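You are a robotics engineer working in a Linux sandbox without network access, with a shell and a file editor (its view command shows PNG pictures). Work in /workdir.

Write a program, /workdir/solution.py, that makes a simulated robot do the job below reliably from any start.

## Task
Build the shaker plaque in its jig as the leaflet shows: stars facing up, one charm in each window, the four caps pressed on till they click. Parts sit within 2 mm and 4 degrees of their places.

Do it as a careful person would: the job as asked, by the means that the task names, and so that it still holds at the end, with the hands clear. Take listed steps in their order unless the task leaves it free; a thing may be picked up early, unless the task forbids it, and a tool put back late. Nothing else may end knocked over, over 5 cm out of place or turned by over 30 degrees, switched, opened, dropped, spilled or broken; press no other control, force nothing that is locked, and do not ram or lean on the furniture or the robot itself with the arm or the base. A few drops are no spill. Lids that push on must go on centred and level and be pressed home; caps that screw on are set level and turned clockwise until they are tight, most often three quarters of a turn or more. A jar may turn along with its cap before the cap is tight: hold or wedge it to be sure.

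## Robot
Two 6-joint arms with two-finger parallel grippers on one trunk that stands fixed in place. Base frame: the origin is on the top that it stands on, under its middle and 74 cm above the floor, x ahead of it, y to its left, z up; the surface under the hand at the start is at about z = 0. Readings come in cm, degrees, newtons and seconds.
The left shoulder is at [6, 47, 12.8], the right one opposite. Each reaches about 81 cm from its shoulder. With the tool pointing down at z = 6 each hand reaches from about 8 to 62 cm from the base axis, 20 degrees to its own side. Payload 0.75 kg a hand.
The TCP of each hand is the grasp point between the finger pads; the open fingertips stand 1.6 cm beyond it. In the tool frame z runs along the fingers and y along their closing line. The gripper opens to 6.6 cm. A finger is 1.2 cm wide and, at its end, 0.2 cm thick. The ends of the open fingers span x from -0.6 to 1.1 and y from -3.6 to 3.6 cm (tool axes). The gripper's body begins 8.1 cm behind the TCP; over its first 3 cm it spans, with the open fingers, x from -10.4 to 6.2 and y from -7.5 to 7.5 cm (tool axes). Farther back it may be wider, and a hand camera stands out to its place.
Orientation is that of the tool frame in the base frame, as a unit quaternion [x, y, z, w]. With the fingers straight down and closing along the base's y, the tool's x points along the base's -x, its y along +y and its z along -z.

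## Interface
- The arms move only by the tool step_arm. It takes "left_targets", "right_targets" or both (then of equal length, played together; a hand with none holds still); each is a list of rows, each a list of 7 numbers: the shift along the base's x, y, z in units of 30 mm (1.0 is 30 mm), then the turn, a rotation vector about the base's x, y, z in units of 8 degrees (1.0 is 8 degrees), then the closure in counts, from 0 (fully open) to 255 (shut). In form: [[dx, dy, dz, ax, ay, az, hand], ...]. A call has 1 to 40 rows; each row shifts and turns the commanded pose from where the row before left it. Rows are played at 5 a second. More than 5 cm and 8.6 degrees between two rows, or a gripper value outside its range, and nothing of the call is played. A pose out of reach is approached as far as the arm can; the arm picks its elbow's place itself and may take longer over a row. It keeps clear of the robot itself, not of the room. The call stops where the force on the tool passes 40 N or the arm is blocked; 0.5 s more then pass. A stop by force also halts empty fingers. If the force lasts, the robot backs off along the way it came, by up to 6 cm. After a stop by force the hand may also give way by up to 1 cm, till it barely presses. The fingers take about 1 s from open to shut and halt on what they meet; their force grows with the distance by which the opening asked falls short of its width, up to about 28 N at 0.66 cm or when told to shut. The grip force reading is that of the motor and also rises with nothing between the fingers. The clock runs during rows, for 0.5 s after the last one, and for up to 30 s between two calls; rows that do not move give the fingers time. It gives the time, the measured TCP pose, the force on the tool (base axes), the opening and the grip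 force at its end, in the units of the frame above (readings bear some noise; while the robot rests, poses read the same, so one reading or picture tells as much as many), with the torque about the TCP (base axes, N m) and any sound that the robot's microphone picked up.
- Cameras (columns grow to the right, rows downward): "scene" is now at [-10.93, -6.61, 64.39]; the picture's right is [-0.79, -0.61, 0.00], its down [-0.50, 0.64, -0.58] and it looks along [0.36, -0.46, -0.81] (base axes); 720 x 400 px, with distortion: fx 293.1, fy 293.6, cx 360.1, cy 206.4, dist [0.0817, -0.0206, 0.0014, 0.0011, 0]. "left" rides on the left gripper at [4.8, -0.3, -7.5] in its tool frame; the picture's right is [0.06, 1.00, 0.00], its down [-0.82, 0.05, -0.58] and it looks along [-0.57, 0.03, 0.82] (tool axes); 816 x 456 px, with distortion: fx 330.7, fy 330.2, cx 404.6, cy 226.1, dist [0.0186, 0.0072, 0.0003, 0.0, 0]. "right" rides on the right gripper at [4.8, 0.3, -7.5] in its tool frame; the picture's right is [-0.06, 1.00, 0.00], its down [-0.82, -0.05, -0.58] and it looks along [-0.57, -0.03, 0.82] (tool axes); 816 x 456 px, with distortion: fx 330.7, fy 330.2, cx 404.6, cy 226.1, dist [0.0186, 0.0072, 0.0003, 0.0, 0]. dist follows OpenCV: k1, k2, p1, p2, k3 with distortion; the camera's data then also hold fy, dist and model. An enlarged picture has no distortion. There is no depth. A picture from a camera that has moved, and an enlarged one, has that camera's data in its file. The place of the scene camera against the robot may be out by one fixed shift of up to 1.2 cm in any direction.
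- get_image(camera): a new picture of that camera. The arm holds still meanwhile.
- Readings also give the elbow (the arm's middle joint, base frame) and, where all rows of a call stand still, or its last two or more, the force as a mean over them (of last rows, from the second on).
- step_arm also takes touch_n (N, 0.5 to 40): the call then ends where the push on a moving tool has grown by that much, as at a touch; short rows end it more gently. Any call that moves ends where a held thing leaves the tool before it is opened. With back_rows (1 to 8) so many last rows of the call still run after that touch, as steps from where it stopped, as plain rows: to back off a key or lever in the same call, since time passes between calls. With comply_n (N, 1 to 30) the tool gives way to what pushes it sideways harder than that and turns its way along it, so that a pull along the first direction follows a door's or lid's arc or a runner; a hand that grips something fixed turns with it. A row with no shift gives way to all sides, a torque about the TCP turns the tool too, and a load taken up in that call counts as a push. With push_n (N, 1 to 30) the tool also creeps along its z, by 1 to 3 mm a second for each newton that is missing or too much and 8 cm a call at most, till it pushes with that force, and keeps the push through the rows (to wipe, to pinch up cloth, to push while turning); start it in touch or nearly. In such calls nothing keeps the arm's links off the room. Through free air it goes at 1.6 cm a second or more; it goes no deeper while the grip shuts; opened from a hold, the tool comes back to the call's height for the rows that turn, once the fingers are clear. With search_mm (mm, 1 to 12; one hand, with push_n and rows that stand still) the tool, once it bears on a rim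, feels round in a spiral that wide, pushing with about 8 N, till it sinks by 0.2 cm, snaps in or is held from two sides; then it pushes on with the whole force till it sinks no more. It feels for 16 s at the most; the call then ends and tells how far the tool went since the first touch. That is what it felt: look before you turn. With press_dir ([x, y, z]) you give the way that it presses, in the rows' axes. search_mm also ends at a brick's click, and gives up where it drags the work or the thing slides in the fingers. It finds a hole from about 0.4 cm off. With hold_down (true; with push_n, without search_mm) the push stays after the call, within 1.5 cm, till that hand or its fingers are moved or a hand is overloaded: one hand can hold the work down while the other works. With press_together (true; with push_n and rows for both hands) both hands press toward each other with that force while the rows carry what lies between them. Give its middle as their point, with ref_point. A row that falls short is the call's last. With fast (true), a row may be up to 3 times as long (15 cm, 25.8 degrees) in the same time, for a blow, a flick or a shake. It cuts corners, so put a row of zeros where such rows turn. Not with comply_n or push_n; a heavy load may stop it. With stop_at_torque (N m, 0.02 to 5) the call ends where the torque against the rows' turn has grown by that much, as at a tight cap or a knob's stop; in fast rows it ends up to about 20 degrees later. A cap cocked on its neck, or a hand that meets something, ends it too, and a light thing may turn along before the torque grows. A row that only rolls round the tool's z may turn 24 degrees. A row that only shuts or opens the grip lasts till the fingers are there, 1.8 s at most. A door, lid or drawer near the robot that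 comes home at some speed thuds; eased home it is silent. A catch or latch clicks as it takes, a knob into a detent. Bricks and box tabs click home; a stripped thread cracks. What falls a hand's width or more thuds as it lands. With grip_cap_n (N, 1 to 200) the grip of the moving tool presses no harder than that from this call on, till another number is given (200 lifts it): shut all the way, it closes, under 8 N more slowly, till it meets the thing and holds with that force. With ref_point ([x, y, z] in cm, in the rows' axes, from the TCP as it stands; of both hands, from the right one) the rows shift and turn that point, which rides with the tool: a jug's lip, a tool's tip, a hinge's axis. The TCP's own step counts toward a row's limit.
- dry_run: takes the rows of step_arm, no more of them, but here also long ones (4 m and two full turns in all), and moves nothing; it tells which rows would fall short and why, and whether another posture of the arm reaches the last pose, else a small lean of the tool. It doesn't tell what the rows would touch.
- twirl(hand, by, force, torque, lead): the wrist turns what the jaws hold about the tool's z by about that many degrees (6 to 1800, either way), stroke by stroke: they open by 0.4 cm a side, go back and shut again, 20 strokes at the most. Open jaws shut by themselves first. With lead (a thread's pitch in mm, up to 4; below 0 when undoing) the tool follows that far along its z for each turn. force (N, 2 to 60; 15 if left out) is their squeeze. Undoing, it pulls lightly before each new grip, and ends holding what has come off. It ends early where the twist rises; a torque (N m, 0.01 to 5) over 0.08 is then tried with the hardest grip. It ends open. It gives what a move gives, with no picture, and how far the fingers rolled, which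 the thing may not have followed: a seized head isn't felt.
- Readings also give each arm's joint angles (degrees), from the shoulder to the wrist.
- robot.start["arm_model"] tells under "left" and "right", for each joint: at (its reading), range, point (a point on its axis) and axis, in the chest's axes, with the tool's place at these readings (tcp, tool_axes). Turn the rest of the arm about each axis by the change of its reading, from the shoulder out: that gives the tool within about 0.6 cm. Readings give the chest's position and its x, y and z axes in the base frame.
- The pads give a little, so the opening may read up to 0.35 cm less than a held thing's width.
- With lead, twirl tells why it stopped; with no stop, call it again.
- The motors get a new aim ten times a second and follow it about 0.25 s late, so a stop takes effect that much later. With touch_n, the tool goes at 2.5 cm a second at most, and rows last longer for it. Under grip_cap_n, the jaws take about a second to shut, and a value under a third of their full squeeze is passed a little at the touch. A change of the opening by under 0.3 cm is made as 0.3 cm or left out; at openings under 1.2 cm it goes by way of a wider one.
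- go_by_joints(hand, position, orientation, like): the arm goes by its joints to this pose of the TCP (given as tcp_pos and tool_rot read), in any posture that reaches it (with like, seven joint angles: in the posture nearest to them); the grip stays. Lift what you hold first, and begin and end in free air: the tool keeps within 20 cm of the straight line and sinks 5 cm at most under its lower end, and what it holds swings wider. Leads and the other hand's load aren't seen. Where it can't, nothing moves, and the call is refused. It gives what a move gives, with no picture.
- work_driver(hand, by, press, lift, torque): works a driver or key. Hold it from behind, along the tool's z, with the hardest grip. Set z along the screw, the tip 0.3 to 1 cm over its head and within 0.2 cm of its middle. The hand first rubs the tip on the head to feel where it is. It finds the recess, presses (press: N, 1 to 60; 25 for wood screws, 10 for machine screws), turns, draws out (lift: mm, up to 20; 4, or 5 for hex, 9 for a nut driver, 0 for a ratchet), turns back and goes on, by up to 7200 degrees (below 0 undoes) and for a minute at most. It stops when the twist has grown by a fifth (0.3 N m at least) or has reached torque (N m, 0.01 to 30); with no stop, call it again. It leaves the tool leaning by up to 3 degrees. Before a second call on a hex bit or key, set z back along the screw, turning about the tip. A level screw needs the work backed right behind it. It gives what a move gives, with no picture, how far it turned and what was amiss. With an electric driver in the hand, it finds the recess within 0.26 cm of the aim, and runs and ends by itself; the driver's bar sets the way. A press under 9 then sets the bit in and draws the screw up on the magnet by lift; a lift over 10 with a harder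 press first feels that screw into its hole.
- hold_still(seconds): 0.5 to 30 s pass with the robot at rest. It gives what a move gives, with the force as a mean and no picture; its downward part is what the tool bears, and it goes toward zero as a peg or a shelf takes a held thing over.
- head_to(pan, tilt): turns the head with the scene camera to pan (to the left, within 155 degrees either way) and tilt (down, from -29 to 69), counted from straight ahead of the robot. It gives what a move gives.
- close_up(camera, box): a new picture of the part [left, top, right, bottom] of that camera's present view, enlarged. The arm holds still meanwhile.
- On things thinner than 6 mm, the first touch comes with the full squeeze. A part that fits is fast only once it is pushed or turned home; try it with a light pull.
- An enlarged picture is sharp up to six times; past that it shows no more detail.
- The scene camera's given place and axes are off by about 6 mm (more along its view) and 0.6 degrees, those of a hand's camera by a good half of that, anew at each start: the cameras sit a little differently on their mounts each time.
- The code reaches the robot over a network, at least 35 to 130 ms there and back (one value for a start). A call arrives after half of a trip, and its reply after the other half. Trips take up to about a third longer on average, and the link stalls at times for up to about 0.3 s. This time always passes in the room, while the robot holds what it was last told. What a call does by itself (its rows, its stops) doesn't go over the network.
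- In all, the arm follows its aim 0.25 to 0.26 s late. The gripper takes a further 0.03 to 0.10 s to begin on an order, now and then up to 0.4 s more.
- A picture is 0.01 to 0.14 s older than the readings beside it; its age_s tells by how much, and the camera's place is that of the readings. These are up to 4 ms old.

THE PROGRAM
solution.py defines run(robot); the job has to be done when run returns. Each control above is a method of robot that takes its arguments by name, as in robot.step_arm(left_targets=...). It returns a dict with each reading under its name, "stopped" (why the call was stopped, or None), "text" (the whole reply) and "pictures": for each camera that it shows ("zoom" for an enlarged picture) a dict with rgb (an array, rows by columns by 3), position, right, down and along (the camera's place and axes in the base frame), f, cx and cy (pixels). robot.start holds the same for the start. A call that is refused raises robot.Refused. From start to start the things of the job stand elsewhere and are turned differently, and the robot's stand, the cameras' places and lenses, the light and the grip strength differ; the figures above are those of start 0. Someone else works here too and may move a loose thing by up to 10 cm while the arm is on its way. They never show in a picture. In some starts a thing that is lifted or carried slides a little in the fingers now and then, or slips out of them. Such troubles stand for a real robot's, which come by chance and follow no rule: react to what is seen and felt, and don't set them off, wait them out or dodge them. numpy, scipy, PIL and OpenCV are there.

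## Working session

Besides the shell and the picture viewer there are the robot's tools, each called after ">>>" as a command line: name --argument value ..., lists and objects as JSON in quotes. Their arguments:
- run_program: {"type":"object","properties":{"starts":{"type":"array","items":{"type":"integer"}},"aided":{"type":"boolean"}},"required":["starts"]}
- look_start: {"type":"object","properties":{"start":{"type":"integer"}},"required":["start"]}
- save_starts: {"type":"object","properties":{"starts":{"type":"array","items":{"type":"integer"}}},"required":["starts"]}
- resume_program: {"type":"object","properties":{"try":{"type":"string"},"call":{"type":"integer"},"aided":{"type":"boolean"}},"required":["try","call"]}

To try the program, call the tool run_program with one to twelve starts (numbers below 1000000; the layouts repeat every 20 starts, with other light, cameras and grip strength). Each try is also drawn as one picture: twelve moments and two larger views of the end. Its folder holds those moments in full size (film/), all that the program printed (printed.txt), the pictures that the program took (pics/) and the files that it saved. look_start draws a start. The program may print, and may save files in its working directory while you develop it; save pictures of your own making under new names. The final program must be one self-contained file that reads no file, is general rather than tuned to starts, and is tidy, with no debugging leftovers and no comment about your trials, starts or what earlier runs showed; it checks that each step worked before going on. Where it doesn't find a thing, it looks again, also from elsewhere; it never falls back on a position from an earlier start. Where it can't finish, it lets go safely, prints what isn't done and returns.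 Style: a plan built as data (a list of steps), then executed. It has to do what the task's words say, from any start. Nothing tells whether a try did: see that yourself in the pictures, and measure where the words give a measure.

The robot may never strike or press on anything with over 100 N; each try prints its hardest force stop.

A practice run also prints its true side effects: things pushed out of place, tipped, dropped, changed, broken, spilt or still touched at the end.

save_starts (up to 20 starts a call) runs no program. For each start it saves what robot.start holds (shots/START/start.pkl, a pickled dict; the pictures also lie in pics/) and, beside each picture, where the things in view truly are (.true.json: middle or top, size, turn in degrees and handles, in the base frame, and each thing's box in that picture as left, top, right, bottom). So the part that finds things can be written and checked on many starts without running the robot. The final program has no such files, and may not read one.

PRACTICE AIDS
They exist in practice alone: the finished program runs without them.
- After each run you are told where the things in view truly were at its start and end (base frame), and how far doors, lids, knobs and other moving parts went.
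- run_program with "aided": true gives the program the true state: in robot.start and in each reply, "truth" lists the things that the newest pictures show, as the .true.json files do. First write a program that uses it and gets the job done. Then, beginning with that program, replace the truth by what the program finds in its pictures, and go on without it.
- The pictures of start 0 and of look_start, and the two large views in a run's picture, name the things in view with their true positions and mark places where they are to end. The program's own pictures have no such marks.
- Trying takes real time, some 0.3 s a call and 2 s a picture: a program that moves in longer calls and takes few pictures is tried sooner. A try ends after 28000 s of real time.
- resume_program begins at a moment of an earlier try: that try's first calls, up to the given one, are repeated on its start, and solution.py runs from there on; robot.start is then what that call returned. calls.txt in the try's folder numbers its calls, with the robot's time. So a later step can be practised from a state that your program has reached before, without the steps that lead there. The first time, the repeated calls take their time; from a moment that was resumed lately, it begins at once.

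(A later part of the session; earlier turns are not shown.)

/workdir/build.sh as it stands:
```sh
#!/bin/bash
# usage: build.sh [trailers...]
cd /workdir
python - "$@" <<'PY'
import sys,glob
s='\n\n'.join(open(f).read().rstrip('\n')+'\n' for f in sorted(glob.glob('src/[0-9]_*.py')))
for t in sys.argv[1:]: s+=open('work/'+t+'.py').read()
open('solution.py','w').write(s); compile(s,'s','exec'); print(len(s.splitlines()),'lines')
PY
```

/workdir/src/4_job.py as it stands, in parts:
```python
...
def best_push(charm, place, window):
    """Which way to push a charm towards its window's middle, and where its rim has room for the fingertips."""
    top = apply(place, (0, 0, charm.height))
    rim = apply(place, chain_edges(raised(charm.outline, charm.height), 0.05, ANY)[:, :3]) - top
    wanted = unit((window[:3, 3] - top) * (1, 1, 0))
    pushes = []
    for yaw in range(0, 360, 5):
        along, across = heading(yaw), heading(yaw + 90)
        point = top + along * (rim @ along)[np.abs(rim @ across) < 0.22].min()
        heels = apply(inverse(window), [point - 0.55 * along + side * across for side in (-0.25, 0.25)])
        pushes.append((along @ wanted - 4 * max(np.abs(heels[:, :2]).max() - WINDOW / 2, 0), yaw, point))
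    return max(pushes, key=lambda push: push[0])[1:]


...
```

```bash
cd /workdir && for r in 1062 1067 1073 1078; do echo == $r; grep -E "placed|hook|INJECTED|SETBACK the" runs/036_start$r/notes.txt | sed "s/array//g; s/  */ /g; s/((.*//; s/charm//" | cut -c1-105; done | head -70
```

```text
== 1062
113 178s INJECTED star  [ 28.2 -19.6 4.55] 1.40
120 185s placed [0.13 0. 0.05 0.05 0.05 0.25] 
147 225s INJECTED heart  [ 27.81 -22.87 2.89] 1.13
154 232s placed [-0.05 -0.04 0.04 0.08 0.05 0.25] 
185 278s placed [-0.13 -0.12 -0.06 0.06 0.05 -0. ] 
185 278s hook 40 [-0.88 -0.74 0.96] [0.13 0.11 0. ] [ 26.63 -27.87 3.05 27.33 -27.28 3.48]
201 312s placed [ 0.08 0.03 -0.04 0.05 0.08 -0. ] 
== 1067
118 192s INJECTED star  [ 29.54 -21.24 4.48] 1.40
125 199s placed [ 0.05 -0.01 0.06 0.05 0.15 0.49] 
149 236s INJECTED heart  [ 29.34 -24.45 4.37] 1.13
156 243s placed [0.12 0.27 0.02 0.06 0.12 1.71] 
156 243s hook 295 [-0.34 0.73 0.88] [ 0.08 -0.17 0. ] [ 29.27 -24.23 3.48 28.88 -23.41 3.06]
174 277s placed [ 0.18 0.08 0.03 -0.06 0.12 2.01] 
174 277s hook 230 [0.84 1. 0.87] [-0.11 -0.13 0. ] [ 29.88 -24.13 3.5 30.46 -23.43 3.08]
194 319s placed [ 0.07 -0.03 0.03 0.04 0.11 2.07] 
219 360s INJECTED disc  [ 29.25 -28.64 3.7 ] 1.36
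226 368s placed [ 0.06 0.06 -0.05 0.12 0.15 -0. ] 
== 1073
117 191s INJECTED star  [ 27.75 -19.45 5.24] 1.39
124 199s placed [ 0.24 -0.24 0.09 -0.01 -0. -0.15] 
124 199s hook 90 [ 0. -1.09 0.81] [0. 0.24 0. ] [ 27.77 -21.01 3.12 27.77 -20.1 3.54]
142 234s placed [ 0.22 0.07 0.02 0.04 -0.03 1.12] 
142 234s hook 210 [0.74 0.42 0.88] [-0.2 -0.11 0. ] [ 27.9 -19.21 3.49 28.69 -18.75 3.07]
159 267s placed [ 0.1 -0.12 0.16 -0.02 -0.01 5.68] 
184 308s INJECTED heart  [ 27.49 -23.46 3.79] 1.12
191 316s placed [ 0.4 -0.28 0.06 0.04 -0. 0.05] 
191 316s hook 65 [-0.34 -0.74 0.84] [0.03 0.07 0. ] [ 27.23 -24.69 3.06 27.62 -23.87 3.48]
205 344s placed [ 0.47 -0.24 0.02 0.09 -0.02 -0.24] 
205 344s hook 65 [-0.35 -0.75 0.88] [0.01 0.02 0. ] [ 27.27 -24.67 3.03 27.66 -23.85 3.46]
217 368s placed [ 0.47 -0.23 0.01 0.08 -0.02 -0.22] 
217 368s hook 240 [0.65 1.12 0.89] [-0.02 -0.03 0. ] [ 28.05 -23.13 3.46 28.51 -22.34 3.04]
233 398s placed [ 0.44 -0.26 0.03 0.07 -0.01 0.11] 
233 398s hook 65 [-0.34 -0.74 0.87] [0.02 0.04 0. ] [ 27.25 -24.73 3.14 27.63 -23.91 3.56]
249 427s placed [ 0.54 -0.19 0.02 0.08 -0.04 -0.07] 
249 427s hook 240 [0.65 1.12 0.88] [-0.05 -0.09 0. ] [ 28.12 -23.13 3.44 28.57 -22.34 3.02]
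269 466s placed [ 0.42 -0.33 0.02 0.07 -0.01 0.37] 
269 466s hook 60 [-0.39 -0.67 0.88] [0.04 0.06 0. ] [ 27.17 -24.74 3.12 27.62 -23.96 3.55]
283 494s placed [ 0.49 -0.22 0.02 0.09 -0.03 0.18] 
306 530s INJECTED disc  [ 27.1 -27.4 3.39] 1.39
313 538s placed [ 0.43 0.26 -0.16 12.63 -9.73 1.02] 
328 567s placed [-0.15 -0.12 -0.07 0.09 -0.07 0. ] 
328 567s hook 40 [-0.88 -0.74 0.97] [0.14 0.12 0. ] [ 25.8 -28.54 3.07 26.49 -27.96 3.49]
343 595s placed [ 0.04 0.04 -0.08 0.1 -0.03 0. ] 
353 608s placed [ 0.49 -0.22 0.04 0.04 -0.01 0.36] 
353 608s hook 240 [0.65 1.12 0.86] [-0.03 -0.05 0. ] [ 28.12 -23.13 3.46 28.57 -22.35 3.03]
368 636s placed [ 0.46 -0.27 0.03 0.03 -0.01 0.09] 
368 636s hook 65 [-0.34 -0.74 0.87] [0.02 0.04 0. ] [ 27.3 -24.73 3.13 27.68 -23.91 3.55]
382 665s placed [ 0.5 -0.24 0.02 0.08 -0.02 0.15] 
382 665s hook 240 [0.65 1.12 0.88] [-0.02 -0.04 0. ] [ 28.07 -23.23 3.44 28.52 -22.45 3.02]
399 698s placed [ 0.46 -0.23 0.02 0.02 -0.01 0.32] 
399 698s hook 240 [0.65 1.12 0.88] [-0.02 -0.03 0. ] [ 28.06 -23.19 3.55 28.51 -22.4 3.13]
411 722s placed [ 0.42 -0.3 0.04 0.07 -0.01 0.48] 
411 722s hook 60 [-0.39 -0.67 0.86] [0.02 0.04 0. ] [ 27.15 -24.72 3.12 27.61 -23.94 3.54]
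429 759s placed [ 0.43 -0.24 0.02 0.07 -0.03 0.79] 
429 759s hook 65 [-0.34 -0.73 0.88] [0.02 0.03 0. ] [ 27.21 -24.79 3.01 27.59 -23.96 3.44]
443 784s placed [ 0.43 -0.24 0.02 0.1 -0.02 0.81] 
== 1078
96 144s SETBACK the star  is not where it should be
135 196s placed [-0.04 0.01 0.06 0.12 0.15 -0.7 ] 
158 229s INJECTED heart  [ 28.57 -23.42 4.39] 1.15
165 235s placed [0.17 0.19 0.05 0.06 0.14 0.19] 
165 235s hook 225 [0.92 0.92 0.85] [-0.18 -0.18 0. ] [ 28.85 -22.11 3.5 29.49 -21.47 3.08]
182 266s placed [-0.03 -0.01 0.07 0.15 0.13 0.5 ] 
207 306s INJECTED disc  [ 28.38 -26.85 4.21] 1.38
214 314s placed [ 0.22 -0.59 0.38 -26.18 -0.65 -0.15] 
230 345s placed [ 0.26 -0.44 -0.05 0.22 0.13 -0. ] 
230 345s hook 140 [ 0.88 -0.74 0.95] [-0.37 0.31 0. ] [ 28.8 -27.55 3.48 29.5 -28.14 3.05]
248 380s placed [ 0.23 -0.45 -0.02 0.2 0.11 -0. ] 
```

```bash
cd /workdir && sed -i 's/along @ wanted - 4 \* max/along @ wanted - 1.5 * max/' src/4_job.py && echo "029_start1051 9_350 11" > work/resume.txt; ./build.sh dev resume; ls runs/029_start1051/calls.txt; grep "===== 6" runs/036_start1073/notes.txt
```

```text
1954 lines
159 267s ===== 6 put_in heart charm t 267.00
187 314s ===== 6 put_in heart charm t 314.00ls: cannot access 'runs/029_start1051/calls.txt': No such file or directory
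```

>>> resume_program --try "029_start1051" --call 350 --aided true

```text
refused: try: one of 028_start1039, 029_start1057, 030_start1057, 031_start1057, 032_start1057, 033_start1057, 034_start1057, 035_start1057, 036_start1062, 036_start1067, 036_start1078, 036_start1073
```

```bash
cd /workdir && echo "036_start1073 6_187 7" > work/resume.txt; ./build.sh dev resume
```

```text
1954 lines
```

>>> resume_program --try "036_start1073" --call 187 --aided false

```text
start 1073: the program ran to its end; ended at 425 s after 58 calls; force stops 0; side effects: none; picture: runs/037_start1073/film.png
truly, at the start (base frame, cm): starry backing board middle [38.6, -22.7, 1.6], turned -90.0 degrees; thick spacer frame middle [20.9, -43.7, 1.9], turned -90.0 degrees; clear pane middle [29.4, -44.4, 1.6], turned -87.0 degrees; teal front frame middle [38.9, -44.2, 1.6], turned -90.0 degrees; yellow star charm middle [24.3, 1.5, 0.5], turned -22.0 degrees; red heart charm middle [19.1, -3.0, 0.5], turned -106.0 degrees; pink disc charm middle [16.6, -15.8, 0.5], turned -89.0 degrees; brass press cap middle [37.1, -33.3, 0.7], turned 19.0 degrees; brass press cap middle [19.8, -25.5, 0.7], turned 140.0 degrees; brass press cap middle [18.1, 1.7, 0.7], turned 7.0 degrees; brass press cap middle [33.5, -4.4, 0.7], turned -43.0 degrees; keeper bar middle [38.9, 49.8, 0.5], turned -90.0 degrees; washi stand leaflet middle [58.3, 29.8, 13.3], turned -90.0 degrees; iron stand base middle [28.9, 29.8, 5.1], turned -90.0 degrees; shaker plaque leaflet middle [53.9, -28.2, 13.3], turned -87.0 degrees; wooden spindle middle [39.9, 20.8, 3.7], turned 90.0 degrees
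truly, at the end (base frame, cm): starry backing board middle [27.9, -23.1, 2.2], turned -90.0 degrees; thick spacer frame middle [27.9, -23.1, 2.8], turned -90.0 degrees; clear pane middle [29.4, -44.4, 1.6], turned -87.0 degrees; teal front frame middle [38.9, -44.2, 1.6], turned -90.0 degrees; yellow star charm middle [28.0, -19.2, 2.8], turned -12.0 degrees; red heart charm middle [27.9, -23.1, 2.8], turned -90.0 degrees; pink disc charm middle [16.6, -15.8, 0.5], turned -89.0 degrees; brass press cap middle [37.1, -33.3, 0.7], turned 19.0 degrees; brass press cap middle [19.8, -25.5, 0.7], turned 140.0 degrees; brass press cap middle [18.1, 1.7, 0.7], turned 7.0 degrees; brass press cap middle [33.5, -4.4, 0.7], turned -43.0 degrees; keeper bar middle [38.9, 49.8, 0.5], turned -90.0 degrees; orange dotty washi roll middle [29.9, 44.3, 0.8], turned 127.0 degrees; teal dotty washi roll middle [29.9, 52.3, 0.8], turned -122.0 degrees; washi stand leaflet middle [58.3, 29.8, 13.3], turned -90.0 degrees; green dotty washi roll middle [21.9, 44.3, 0.8], turned -159.0 degrees
The plaque is built.
```

```bash
cd /workdir && grep -E "placed|hook|INJECTED|SETBACK the" runs/037_start1073/notes.txt | sed "s/array//g; s/  */ /g; s/((.*//; s/charm//" | cut -c1-105
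```

```text
4 316s placed [ 0.4 -0.27 0.07 0.04 -0.01 0.05] None
4 316s hook 130 [ 0.84 -1. 0.83] [-0.3 0.36 0. ] [ 28.72 -24.92 3.07 28.14 -24.22 3.49]
21 348s placed [ 0.41 -0.29 0.03 0.06 0.08 -0.01] None
21 348s hook 130 [ 0.84 -1. 0.87] [-0.31 0.37 0. ] [ 28.62 -24.83 3.1 28.03 -24.13 3.52]
38 379s placed [-0.08 0.18 0.02 0.02 0.02 0.15] None
38 379s hook 295 [-0.33 0.7 0.88] [ 0.08 -0.18 0. ] [ 27.02 -23.03 3.5 26.64 -22.21 3.08]
57 417s placed [-0.03 0.01 0.03 0.04 -0. 0.4 ] None
```

```bash
cd /workdir && cat final.sh && ./final.sh && wc -l solution.py && ls runs | tail -5
```

```text
#!/bin/bash
cd /workdir
python - <<'PY'
import glob,re,ast,collections
s='\n\n'.join(open(f).read().rstrip('\n')+'\n' for f in sorted(glob.glob('src/[0-9]_*.py')))
s=''.join(l for l in s.splitlines(True) if not re.match(r'\s*(if .*: )?note\(',l))
assert 'note(' not in s and 'truth' not in s
open('solution.py','w').write(s); t=ast.parse(s); print(len(s.splitlines()),'lines')
for i,l in enumerate(s.splitlines(),1):
    if len(l)>120: print('long',i,len(l))
words=collections.Counter(re.findall(r'[A-Za-z_]\w*',s))
names=set()
for n in ast.walk(t):
    if isinstance(n,(ast.FunctionDef,ast.ClassDef)): names.add(n.name)
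    if isinstance(n,ast.Name) and isinstance(n.ctx,ast.Store): names.add(n.id)
    if isinstance(n,ast.Attribute) and isinstance(n.ctx,ast.Store): names.add(n.attr)
print('used once:',[n for n in names if words[n]==1])
for f in ast.walk(t):
    if isinstance(f,ast.FunctionDef):
        st={n.id for n in ast.walk(f) if isinstance(n,ast.Name) and isinstance(n.ctx,ast.Store)}|{a.arg for a in f.args.args}
        ld={n.id for n in ast.walk(f) if isinstance(n,ast.Name) and isinstance(n.ctx,ast.Load)}
        if st-ld-{'_','self'}: print('unused local',f.name,st-ld-{'_','self'})
PY
1850 lines
used once: []
1850 solution.py
036_start1062
036_start1067
036_start1073
036_start1078
037_start1073
```

```bash
cd /workdir && sed -n 1,480p solution.py
```

```text
"""Builds the shaker plaque in its jig with the right arm.

The head camera finds the parts. The hand camera calibrates the arm against the jig, measures each
part before it is gripped and again in the fingers, and checks it once it is placed.
Lengths are in cm, angles in degrees, forces in N. Poses are 4 x 4 matrices.
"""
import re
from dataclasses import dataclass
from itertools import product

import cv2
import numpy as np
from scipy.optimize import least_squares
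from scipy.spatial.transform import Rotation


class Setback(Exception):
    """A step did not work out."""


# ---------------------------------------------------------------- poses

def pose(rotation=np.eye(3), position=(0, 0, 0)):
    T = np.eye(4)
    T[:3, :3], T[:3, 3] = rotation, position
    return T


def shift(x=0.0, y=0.0, z=0.0):
    return pose(position=(x, y, z))


def turn(vector):
    return pose(cv2.Rodrigues(np.radians(np.asarray(vector, float)))[0])


def twist(six):
    """The pose made of a shift and a rotation vector."""
    return shift(*six[:3]) @ turn(six[3:6])


def flat(x, y, z, yaw):
    return twist((x, y, z, 0, 0, yaw))


def inverse(T):
    return pose(T[:3, :3].T, -T[:3, :3].T @ T[:3, 3])


def apply(T, points):
    return np.asarray(points, float) @ T[:3, :3].T + T[:3, 3]


def gap(A, B=np.eye(4)):
    """The shift and the rotation vector that lead from B to A, in the axes that both are given in."""
    rotation = Rotation.from_matrix(A[:3, :3] @ B[:3, :3].T)
    return np.r_[A[:3, 3] - B[:3, 3], rotation.as_rotvec(degrees=True)]


def displaced(T, six):
    """The pose that lies this gap away from T."""
    return pose(turn(six[3:])[:3, :3] @ T[:3, :3], T[:3, 3] + six[:3])


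def unit(vectors):
    return vectors / (np.linalg.norm(vectors, axis=-1, keepdims=True) + 1e-12)


def squared_up(matrix):
    u, _, vt = np.linalg.svd(np.asarray(matrix, float))
    return u @ vt


def wrap(angle, period=360.0):
    return (angle + period / 2) % period - period / 2


def yaw_of(T):
    return np.degrees(np.arctan2(T[1, 0], T[0, 0]))


def tilt_of(T):
    return np.degrees(np.arccos(np.clip(T[2, 2], -1, 1)))


def level(T):
    return flat(*T[:3, 3], yaw_of(T))


def distance(A, B):
    """How far two poses are apart, seen from above."""
    return np.linalg.norm(A[:2, 3] - B[:2, 3])


def heading(yaw):
    return np.array([np.cos(np.radians(yaw)), np.sin(np.radians(yaw)), 0.0])


FLIP = turn((0, 180, 0))


def pointing_down(position, yaw, lean=0.0):
    """A hand pose whose camera looks along yaw; lean swings the fingertips that way too."""
    return flat(*position, yaw) @ turn((0, -lean, 0)) @ FLIP


# ---------------------------------------------------------------- shapes
# An edge sample is a row of a point, the edge's direction, a direction into the thing,
# and the change of log colour that is expected on the way in (zeros where any will do).

ANY = (0, 0, 0)
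LIGHTER = (1, 1, 1)
YELLOWER = (0.5, 0.5, -1)
UP = np.array([0.0, 0.0, 1.0])


def chain_edges(corners, step, change, inward=None, closed=True):
    """Samples along a polyline; the thing lies to its left unless inward gives the direction."""
    corners = np.vstack([corners, corners[:1]]) if closed else np.asarray(corners, float)
    sides = np.diff(corners, axis=0)
    run = np.r_[0, np.cumsum(np.linalg.norm(sides, axis=1))]
    count = max(int(run[-1] / step), 4)
    at = (np.arange(count) + 0.5) * run[-1] / count
    side = np.searchsorted(run, at) - 1
    along = unit(sides[side])
    points = corners[side] + along * (at - run[side])[:, None]
    into = np.cross(UP, along) if inward is None else np.broadcast_to(inward, points.shape)
    return np.c_[points, along, into, np.tile(change, (count, 1))]


def raised(outline, z):
    return np.c_[outline, np.full(len(outline), z)]


def rectangle(length, width, x=0.0):
    return np.array([(-1, -1), (1, -1), (1, 1), (-1, 1)]) * (length / 2, width / 2) + (x, 0)


def circle(radius, centre=(0, 0), count=32):
    angles = np.arange(count) * 2 * np.pi / count
    return radius * np.c_[np.cos(angles), np.sin(angles)] + centre


def star_outline(outer=1.25, inner=0.75):
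    return np.array([(inner if i % 2 else outer) * heading(90 + 36 * i)[:2] for i in range(10)])


def heart_outline(width=2.3):
    t = -np.linspace(0, 2 * np.pi, 64, endpoint=False)
    y = 13 * np.cos(t) - 5 * np.cos(2 * t) - 2 * np.cos(3 * t) - np.cos(4 * t)
    return np.c_[16 * np.sin(t) ** 3, y - (y.max() + y.min()) / 2] * width / 32


def turned_edges(profile, centre, eye, step, change):
    """The silhouette of an upright convex body of revolution with these (radius, z) rings."""
    points = np.vstack([raised(circle(radius, centre), z) for radius, z in profile])
    middle = points.mean(0)
    along = unit(middle - eye)
    across = unit(np.cross(along, (0.01, 0.02, 1)))
    rays = points - eye
    seen = np.c_[rays @ across, rays @ np.cross(along, across)] / (rays @ along)[:, None]
    hull = points[cv2.convexHull(seen.astype(np.float32) * 1000, returnPoints=False)[:, 0]]
    edges = chain_edges(hull, step, change)
    edges[:, 6:9] = unit(middle - edges[:, :3])
    return edges


def unhidden(edges, eye, low, high):
    """The samples that a box between the corners low and high does not hide from the eye."""
    rays = eye - edges[:, :3] + 1e-9
    a, b = (np.array(low) - edges[:, :3]) / rays, (np.array(high) - edges[:, :3]) / rays
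    enter, leave = np.minimum(a, b).max(1), np.maximum(a, b).min(1)
    return edges[(leave <= np.maximum(enter, 0)) | (enter >= 1)]


@dataclass(eq=False)
class Part:
    """A flat part. Its origin is the middle of its underside."""
    name: str
    outline: np.ndarray
    height: float
    symmetry: float             # the least turn that leaves it looking the same; 0 if round
    hue: float                  # direction of its (red - green, blue - green) log colour
    change: tuple               # log colour step from the table onto it
    openings: tuple = ()
    profile: tuple = ()         # (radius, z) rings, for a body of revolution
    plain_walls: bool = False   # its walls lack the colour of its top

    @property
    def radius(self):
        return np.linalg.norm(self.outline, axis=1).max()

    @property
    def is_layer(self):
        return self.radius > 5

    def middle(self, place):
        return apply(place, (0, 0, self.height / 2))

    def righted(self, place):
        """The level pose that has the same middle."""
        return flat(*self.middle(place) - self.height / 2 * UP, yaw_of(place))

    def corners(self):
        return np.vstack([raised(self.outline, 0), raised(self.outline, self.height)])

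    def depth_at(self, point):
        """How far a point, seen from above, lies within the solid."""
        depths = [cv2.pointPolygonTest(np.float32(outline), tuple(point[:2]), True)
                  for outline in (self.outline, *self.openings)]
        return min([depths[0]] + [-depth for depth in depths[1:]])

    def edges(self, eye):
        if self.profile:
            (radius, z), change = (self.profile[0], ANY) if eye[2] < 0 else (self.profile[1], self.change)
            rim = chain_edges(raised(circle(radius), z), 0.04, ANY)
            facing = rim[:, 6:9] @ unit(eye * (1, 1, 0)) < -0.6
            bore = chain_edges(raised(circle(BORE_RADIUS), 0), 0.04, ANY)
            return np.vstack([turned_edges(self.profile, (0, 0), eye, 0.04, change), rim[facing]]
                             + ([bore] if eye[2] < -0.3 * np.linalg.norm(eye[:2]) else []))
        if eye[2] < 0:
            mirrored = self.edges(eye * (1, 1, -1) + self.height * UP)
            mirrored[:, 2], mirrored[:, 8] = self.height - mirrored[:, 2], -mirrored[:, 8]
            return mirrored
        step = 0.15 if self.is_layer else 0.05
        top = chain_edges(raised(self.outline, self.height), step, self.change)
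        inner = [chain_edges(raised(o[::-1], self.height), 0.08, ANY) for o in self.openings]
        if self.plain_walls:
            return np.vstack([top] + inner)
        facing = ((eye - top[:, :3]) * top[:, 6:9]).sum(1) < 0
        foot = top[facing]
        foot[:, 2], foot[:, 6:9] = 0, UP
        top[facing, 9:] = ANY
        return np.vstack([top if self.height > 0.35 else top[~facing], foot] + inner)


POSTS = np.array([(-6.9, -1.6), (-6.9, 1.6), (6.9, -1.6), (6.9, 1.6)])
POST_RADIUS, POST_TIP_RADIUS, POST_TAPER, POST_TOP = 0.24, 0.14, 0.2, 4.7
JIG_RIM, JIG_TOP, BACK_RIM, BACK_TOP = 1.5, 1.6, 1.9, 2.0
REST_TOP = 1.4
BORE_RADIUS = 0.27
WINDOW = 3.2

PLATE = rectangle(16, 5)
JIG_OUTLINE = rectangle(20, 8)
HOLES = tuple(circle(0.3, post) for post in POSTS)
WINDOWS = tuple(rectangle(WINDOW, WINDOW, x) for x in (-4, 0, 4))

JIG = Part("jig", JIG_OUTLINE, JIG_TOP, 180, -58, YELLOWER)
BOARD = Part("starry board", PLATE, 0.3, 180, 112, (-0.6, -0.4, 1),
             tuple(circle(0.375, post) for post in POSTS), plain_walls=True)
SPACER = Part("spacer frame", PLATE, 1.0, 180, 0, ANY, HOLES + WINDOWS)
PANE = Part("clear pane", PLATE, 0.3, 180, 160, (-1, 0.5, 0.5), HOLES)
FRONT = Part("teal front frame", PLATE, 0.4, 180, 180, (-1, 0.5, 0.5), HOLES + WINDOWS)
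STAR = Part("star charm", star_outline(), 0.9, 72, -84, YELLOWER)
HEART = Part("heart charm", heart_outline(), 0.9, 360, -3, (1, -0.5, -0.5))
DISC = Part("disc charm", circle(1.15, count=48), 0.9, 0, 26, (0.7, -1, 0.3))
CAP = Part("cap", circle(0.72), 1.3, 0, -74, (0.65, 0.65, -0.85), profile=((0.72, 0), (0.72, 1.04), (0.42, 1.3)))

LAYERS = (BOARD, SPACER, PANE, FRONT)


def seat_height(layer):
    """The height of a layer's underside in the finished plaque."""
    return BACK_TOP + sum(below.height for below in LAYERS[:LAYERS.index(layer)])


def far_rim(outline, z, eye, change):
    """The stretches of a bevelled rim that stand out against what lies behind them."""
    edges = chain_edges(raised(outline, z), 0.15, change)
    return edges[((eye - edges[:, :3]) * edges[:, 6:9]).sum(1) > -0.5]


def jig_edges(eye, stack_top):
    screws = [chain_edges(raised(circle(0.4, (x, 0)), JIG_TOP + 0.02), 0.08, (-0.5, -0.5, 1)) for x in (-9, 9)]
    edges = np.vstack([far_rim(JIG_OUTLINE, JIG_RIM, eye, YELLOWER)] + screws)
    return unhidden(edges, eye, (-8.15, -2.65, 0), (8.15, 2.65, stack_top))


def post_edges(eye, stack_top, posts=POSTS):
    edges = [far_rim(PLATE, BACK_RIM, eye, LIGHTER)] if stack_top == BACK_TOP else []
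    for post in posts:
        shaft = turned_edges(((POST_RADIUS, stack_top), (POST_RADIUS, POST_TOP - POST_TAPER)), post, eye, 0.06, ANY)
        edges += [shaft[shaft[:, 2] < POST_TOP - POST_TAPER - 0.05],
                  chain_edges(raised(circle(POST_TIP_RADIUS, post), POST_TOP), 0.04, ANY)]
    return np.vstack(edges)


# The hand's frame has the tool's axes and its origin midway between the ends of the fingers.
FINGER_HULLS = (
    np.array([(0.5, 0, 0), (-0.5, 0, 0), (0.5, 0.2, 0), (-0.5, 0.2, 0),
              (1.45, 2.5, -5), (1.45, 0.55, -5), (-2.5, 0.55, -5), (-2.5, 2.5, -5)]),
    np.array([(x + 0.85, y, z - 6.0) for x, z in circle(1.35, count=12) for y in (0.6, 3.3)]),
    np.array([(-2.46, 0.55, -5), (-3.33, 0.8, -7.2), (-3.33, 6, -7.2), (1, 3.6, -7), (1, 0.8, -7)]),
)


def finger_edges(opening):
    near, far = np.array([0.49, 0, 0]), np.array([-0.49, 0, 0])
    outer = near + (0, 0.195, 0)
    lines = ((near, far, (0, 1, 0)), (far, far + (-1.577, 0.459, -4), (0, 1, 0)),
             (outer, outer + (0.382, 0.916, -2), (-1, -1, 0)))
    edges = np.vstack([chain_edges([a, b], 0.06, (-1, -1, -1), inward, closed=False)[1:-1]
                       for a, b, inward in lines])
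    edges[:, 1] += opening / 2
    return np.vstack([edges, edges * np.r_[np.tile((1, -1, 1), 3), 1, 1, 1]])


# ---------------------------------------------------------------- pictures

def camera_pose(picture):
    axes = np.stack([picture["right"], picture["down"], picture["along"]], 1)
    return pose(squared_up(axes), picture["position"])


class View:
    """A picture with its lens and the pose of its camera."""

    def __init__(self, picture, camera):
        self.pose = camera
        self.image = cv2.GaussianBlur(np.asarray(picture["rgb"], np.float32), (0, 0), 0.6)
        self.size = np.array(self.image.shape[1::-1])
        self.focal = np.array([picture["f"], picture.get("fy", picture["f"])])
        self.centre = np.array([picture["cx"], picture["cy"]])
        self.distortion = np.array(picture.get("dist", np.zeros(5)), float)
        self.clear = np.ones(self.image.shape[:2], np.uint8)

    @property
    def eye(self):
        return self.pose[:3, 3]

    def pixels(self, points):
        local = apply(inverse(self.pose), points)
        depth = np.maximum(local[..., 2], 0.3)
        x, y = local[..., 0] / depth, local[..., 1] / depth
        k1, k2, p1, p2, k3 = self.distortion
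        r2 = np.minimum(x * x + y * y, 2.5)
        gain = 1 + r2 * (k1 + r2 * (k2 + r2 * k3))
        bent = [x * gain + 2 * p1 * x * y + p2 * (r2 + 2 * x * x),
                y * gain + 2 * p2 * x * y + p1 * (r2 + 2 * y * y)]
        return np.stack(bent, -1) * self.focal + self.centre

    def shows(self, pixels, margin=3):
        inside = ((pixels >= margin) & (pixels < self.size - 1 - margin)).all(-1)
        index = np.round(pixels[inside]).astype(int)
        inside[inside] = self.clear[index[:, 1], index[:, 0]] > 0
        return inside

    def cover(self, points, margin=0.0):
        """Leaves out the part of the picture that the convex hull of these points takes up."""
        pixels = np.clip(self.pixels(points), -5000, 5000)
        hull = cv2.convexHull(np.round(pixels).astype(np.int32))
        cv2.fillConvexPoly(self.clear, hull, 0)
        width = round(2 * margin * self.focal[0] / np.linalg.norm(points[0] - self.eye))
        cv2.polylines(self.clear, [hull], True, 0, max(width, 1))

    def box(self, points, widest=6.0):
        """The part of the picture to enlarge so as to see these points."""
        pixels = self.pixels(points)
        low, high = np.maximum(pixels.min(0), 0), np.minimum(pixels.max(0), self.size)
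        half = self.size * np.clip(((high - low) / self.size).max(), 1 / widest, 1) / 2
        middle = np.clip((low + high) / 2, half, self.size - half)
        return [int(v) for v in np.r_[middle - half, middle + half]]

    def light(self, points):
        """The log brightness at these points."""
        column, row = np.clip(np.round(self.pixels(points)), 0, self.size - 1).astype(int).T
        return np.log(self.image[row, column, 1] + 8)

    def white(self):
        """The log colour of the grey table."""
        logs = np.log(self.image[::4, ::4][self.clear[::4, ::4] > 0] + 8)
        logs = logs[logs[:, 1] > np.percentile(logs[:, 1], 25)]
        tints = logs - logs[:, 1:2]
        grey = np.zeros(3)
        for limit in (0.25, 0.12, 0.06):
            near = np.linalg.norm(tints - grey, axis=1) < limit
            if near.sum() > 20:
                grey = np.median(tints[near], axis=0)
        return grey + np.median(logs[near, 1] if near.any() else logs[:, 1])


# ---------------------------------------------------------------- fitting shapes to edges

NO_EDGE = 1e3


def find_edges(view, pixels, normals, changes, reach):
    """For each sample, how far along its normal the three strongest fitting edges lie."""
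    steps = np.arange(-reach - 4, reach + 4.01, 0.5)
    tangents = normals[:, ::-1] * (1, -1)
    profile = 0
    for side in (-1.5, -0.5, 0.5, 1.5):
        at = ((pixels + side * tangents)[:, None] + steps[:, None] * normals[:, None]).astype(np.float32)
        profile += cv2.remap(view.image, at[..., 0], at[..., 1], cv2.INTER_LINEAR,
                             borderMode=cv2.BORDER_REPLICATE) / 4
    slope = np.linalg.norm(profile[:, 9:-5] - profile[:, 5:-9], axis=2) / 2
    tint = np.einsum("nsc,nc->ns", np.log(profile + 8), changes)
    expected = np.maximum(tint[:, 11:-5] - tint[:, 5:-11], tint[:, 16:] - tint[:, :-16] - 0.05)
    fitting = (expected > 0.012) | ~changes.any(1)[:, None]
    before, here, after = slope[:, :-2], slope[:, 1:-1], slope[:, 2:]
    peaks = np.where((here > before) & (here >= after) & (here > 1.8) & fitting, here, 0)
    peaks[peaks < 0.25 * peaks.max(1, keepdims=True)] = 0
    offsets = steps[8:-8] + 0.25 * (before - after) / np.minimum(before - 2 * here + after, -1e-6)
    best = np.argsort(-peaks, axis=1)[:, :3]
    return np.where(np.take_along_axis(peaks, best, 1) > 0, np.take_along_axis(offsets, best, 1), NO_EDGE)


@dataclass
class Match:
    """One body's edge samples in one view, and the edges found near them."""
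    view: View
    body: int
    points: np.ndarray
    pixels: np.ndarray
    normals: np.ndarray
    offsets: np.ndarray
    reach: float
    scale: float    # pixels per cm


def match_edges(view, body, edges_of, T, reach):
    edges = edges_of(apply(inverse(T), view.eye))
    pixels = view.pixels(apply(T, edges[:, :3]))
    shown = view.shows(pixels)
    edges, pixels = edges[shown], pixels[shown]
    if len(edges) == 0:
        return None
    along, inward = (view.pixels(apply(T, edges[:, :3] + 0.01 * edges[:, i:i + 3])) - pixels for i in (3, 6))
    normals = unit(along[:, ::-1] * (1, -1))
    normals *= np.where((normals * inward).sum(1) < 0, -1, 1)[:, None]
    scale = view.focal[0] / np.median(apply(inverse(view.pose) @ T, edges[:, :3])[:, 2])
    reach = float(np.clip(reach * scale, 2, 60))
    offsets = find_edges(view, pixels, normals, edges[:, 9:], reach)
    return Match(view, body, edges[:, :3], pixels, normals, offsets, reach, scale)


@dataclass
class Fit:
    values: np.ndarray
    poses: list
    agreement: np.ndarray   # for each body, the share of its samples that lie on an edge
    information: np.ndarray


def fit_edges(views, shapes, place, spread, reaches, start=None):
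    """Finds the values, zero on average with this spread, at which place() puts the shapes on edges."""
    prior = np.diag(1 / np.square(spread))
    values = np.zeros(len(spread)) if start is None else np.array(start, float)
    for reach in reaches:
        matches = [match_edges(view, body, shape, T, reach)
                   for body, (shape, T) in enumerate(zip(shapes, place(values))) for view in views]
        matches = [m for m in matches if m]
        if not matches:
            return Fit(values, place(values), np.zeros(len(shapes)), prior)

        def drift(trial):
            poses = place(trial)
            return np.concatenate([((m.view.pixels(apply(poses[m.body], m.points)) - m.pixels)
                                    * m.normals).sum(1) for m in matches])

        def each(field):
            return np.concatenate([np.full(len(m.points), getattr(m, field)) for m in matches])

        slopes = np.stack([drift(values + step) / 1e-3 for step in np.eye(len(values)) * 1e-3], 1)
        offsets = np.vstack([m.offsets for m in matches])
        change = np.zeros(len(values))
        for share in np.geomspace(0.6, 0.2, 6):
            misses = (slopes @ change)[:, None] - offsets
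            miss = np.take_along_axis(misses, np.abs(misses).argmin(1)[:, None], 1)[:, 0]
            width = np.maximum(share * each("reach"), 0.6)
            weight = 1 / (1 + (miss / width) ** 2) ** 2 / (3 * width) ** 2
            information = (slopes.T * weight) @ slopes + prior
            change -= np.linalg.solve(information, slopes.T @ (weight * miss) + prior @ (values + change))
        values = values + change
    on_edge = np.abs(miss) < np.maximum(1.0, 0.025 * each("scale"))
    counts = [each("body") == body for body in range(len(shapes))]
    agreement = np.array([on_edge[c].sum() / max(c.sum(), 25) for c in counts])
    return Fit(values, place(values), agreement, information)
```

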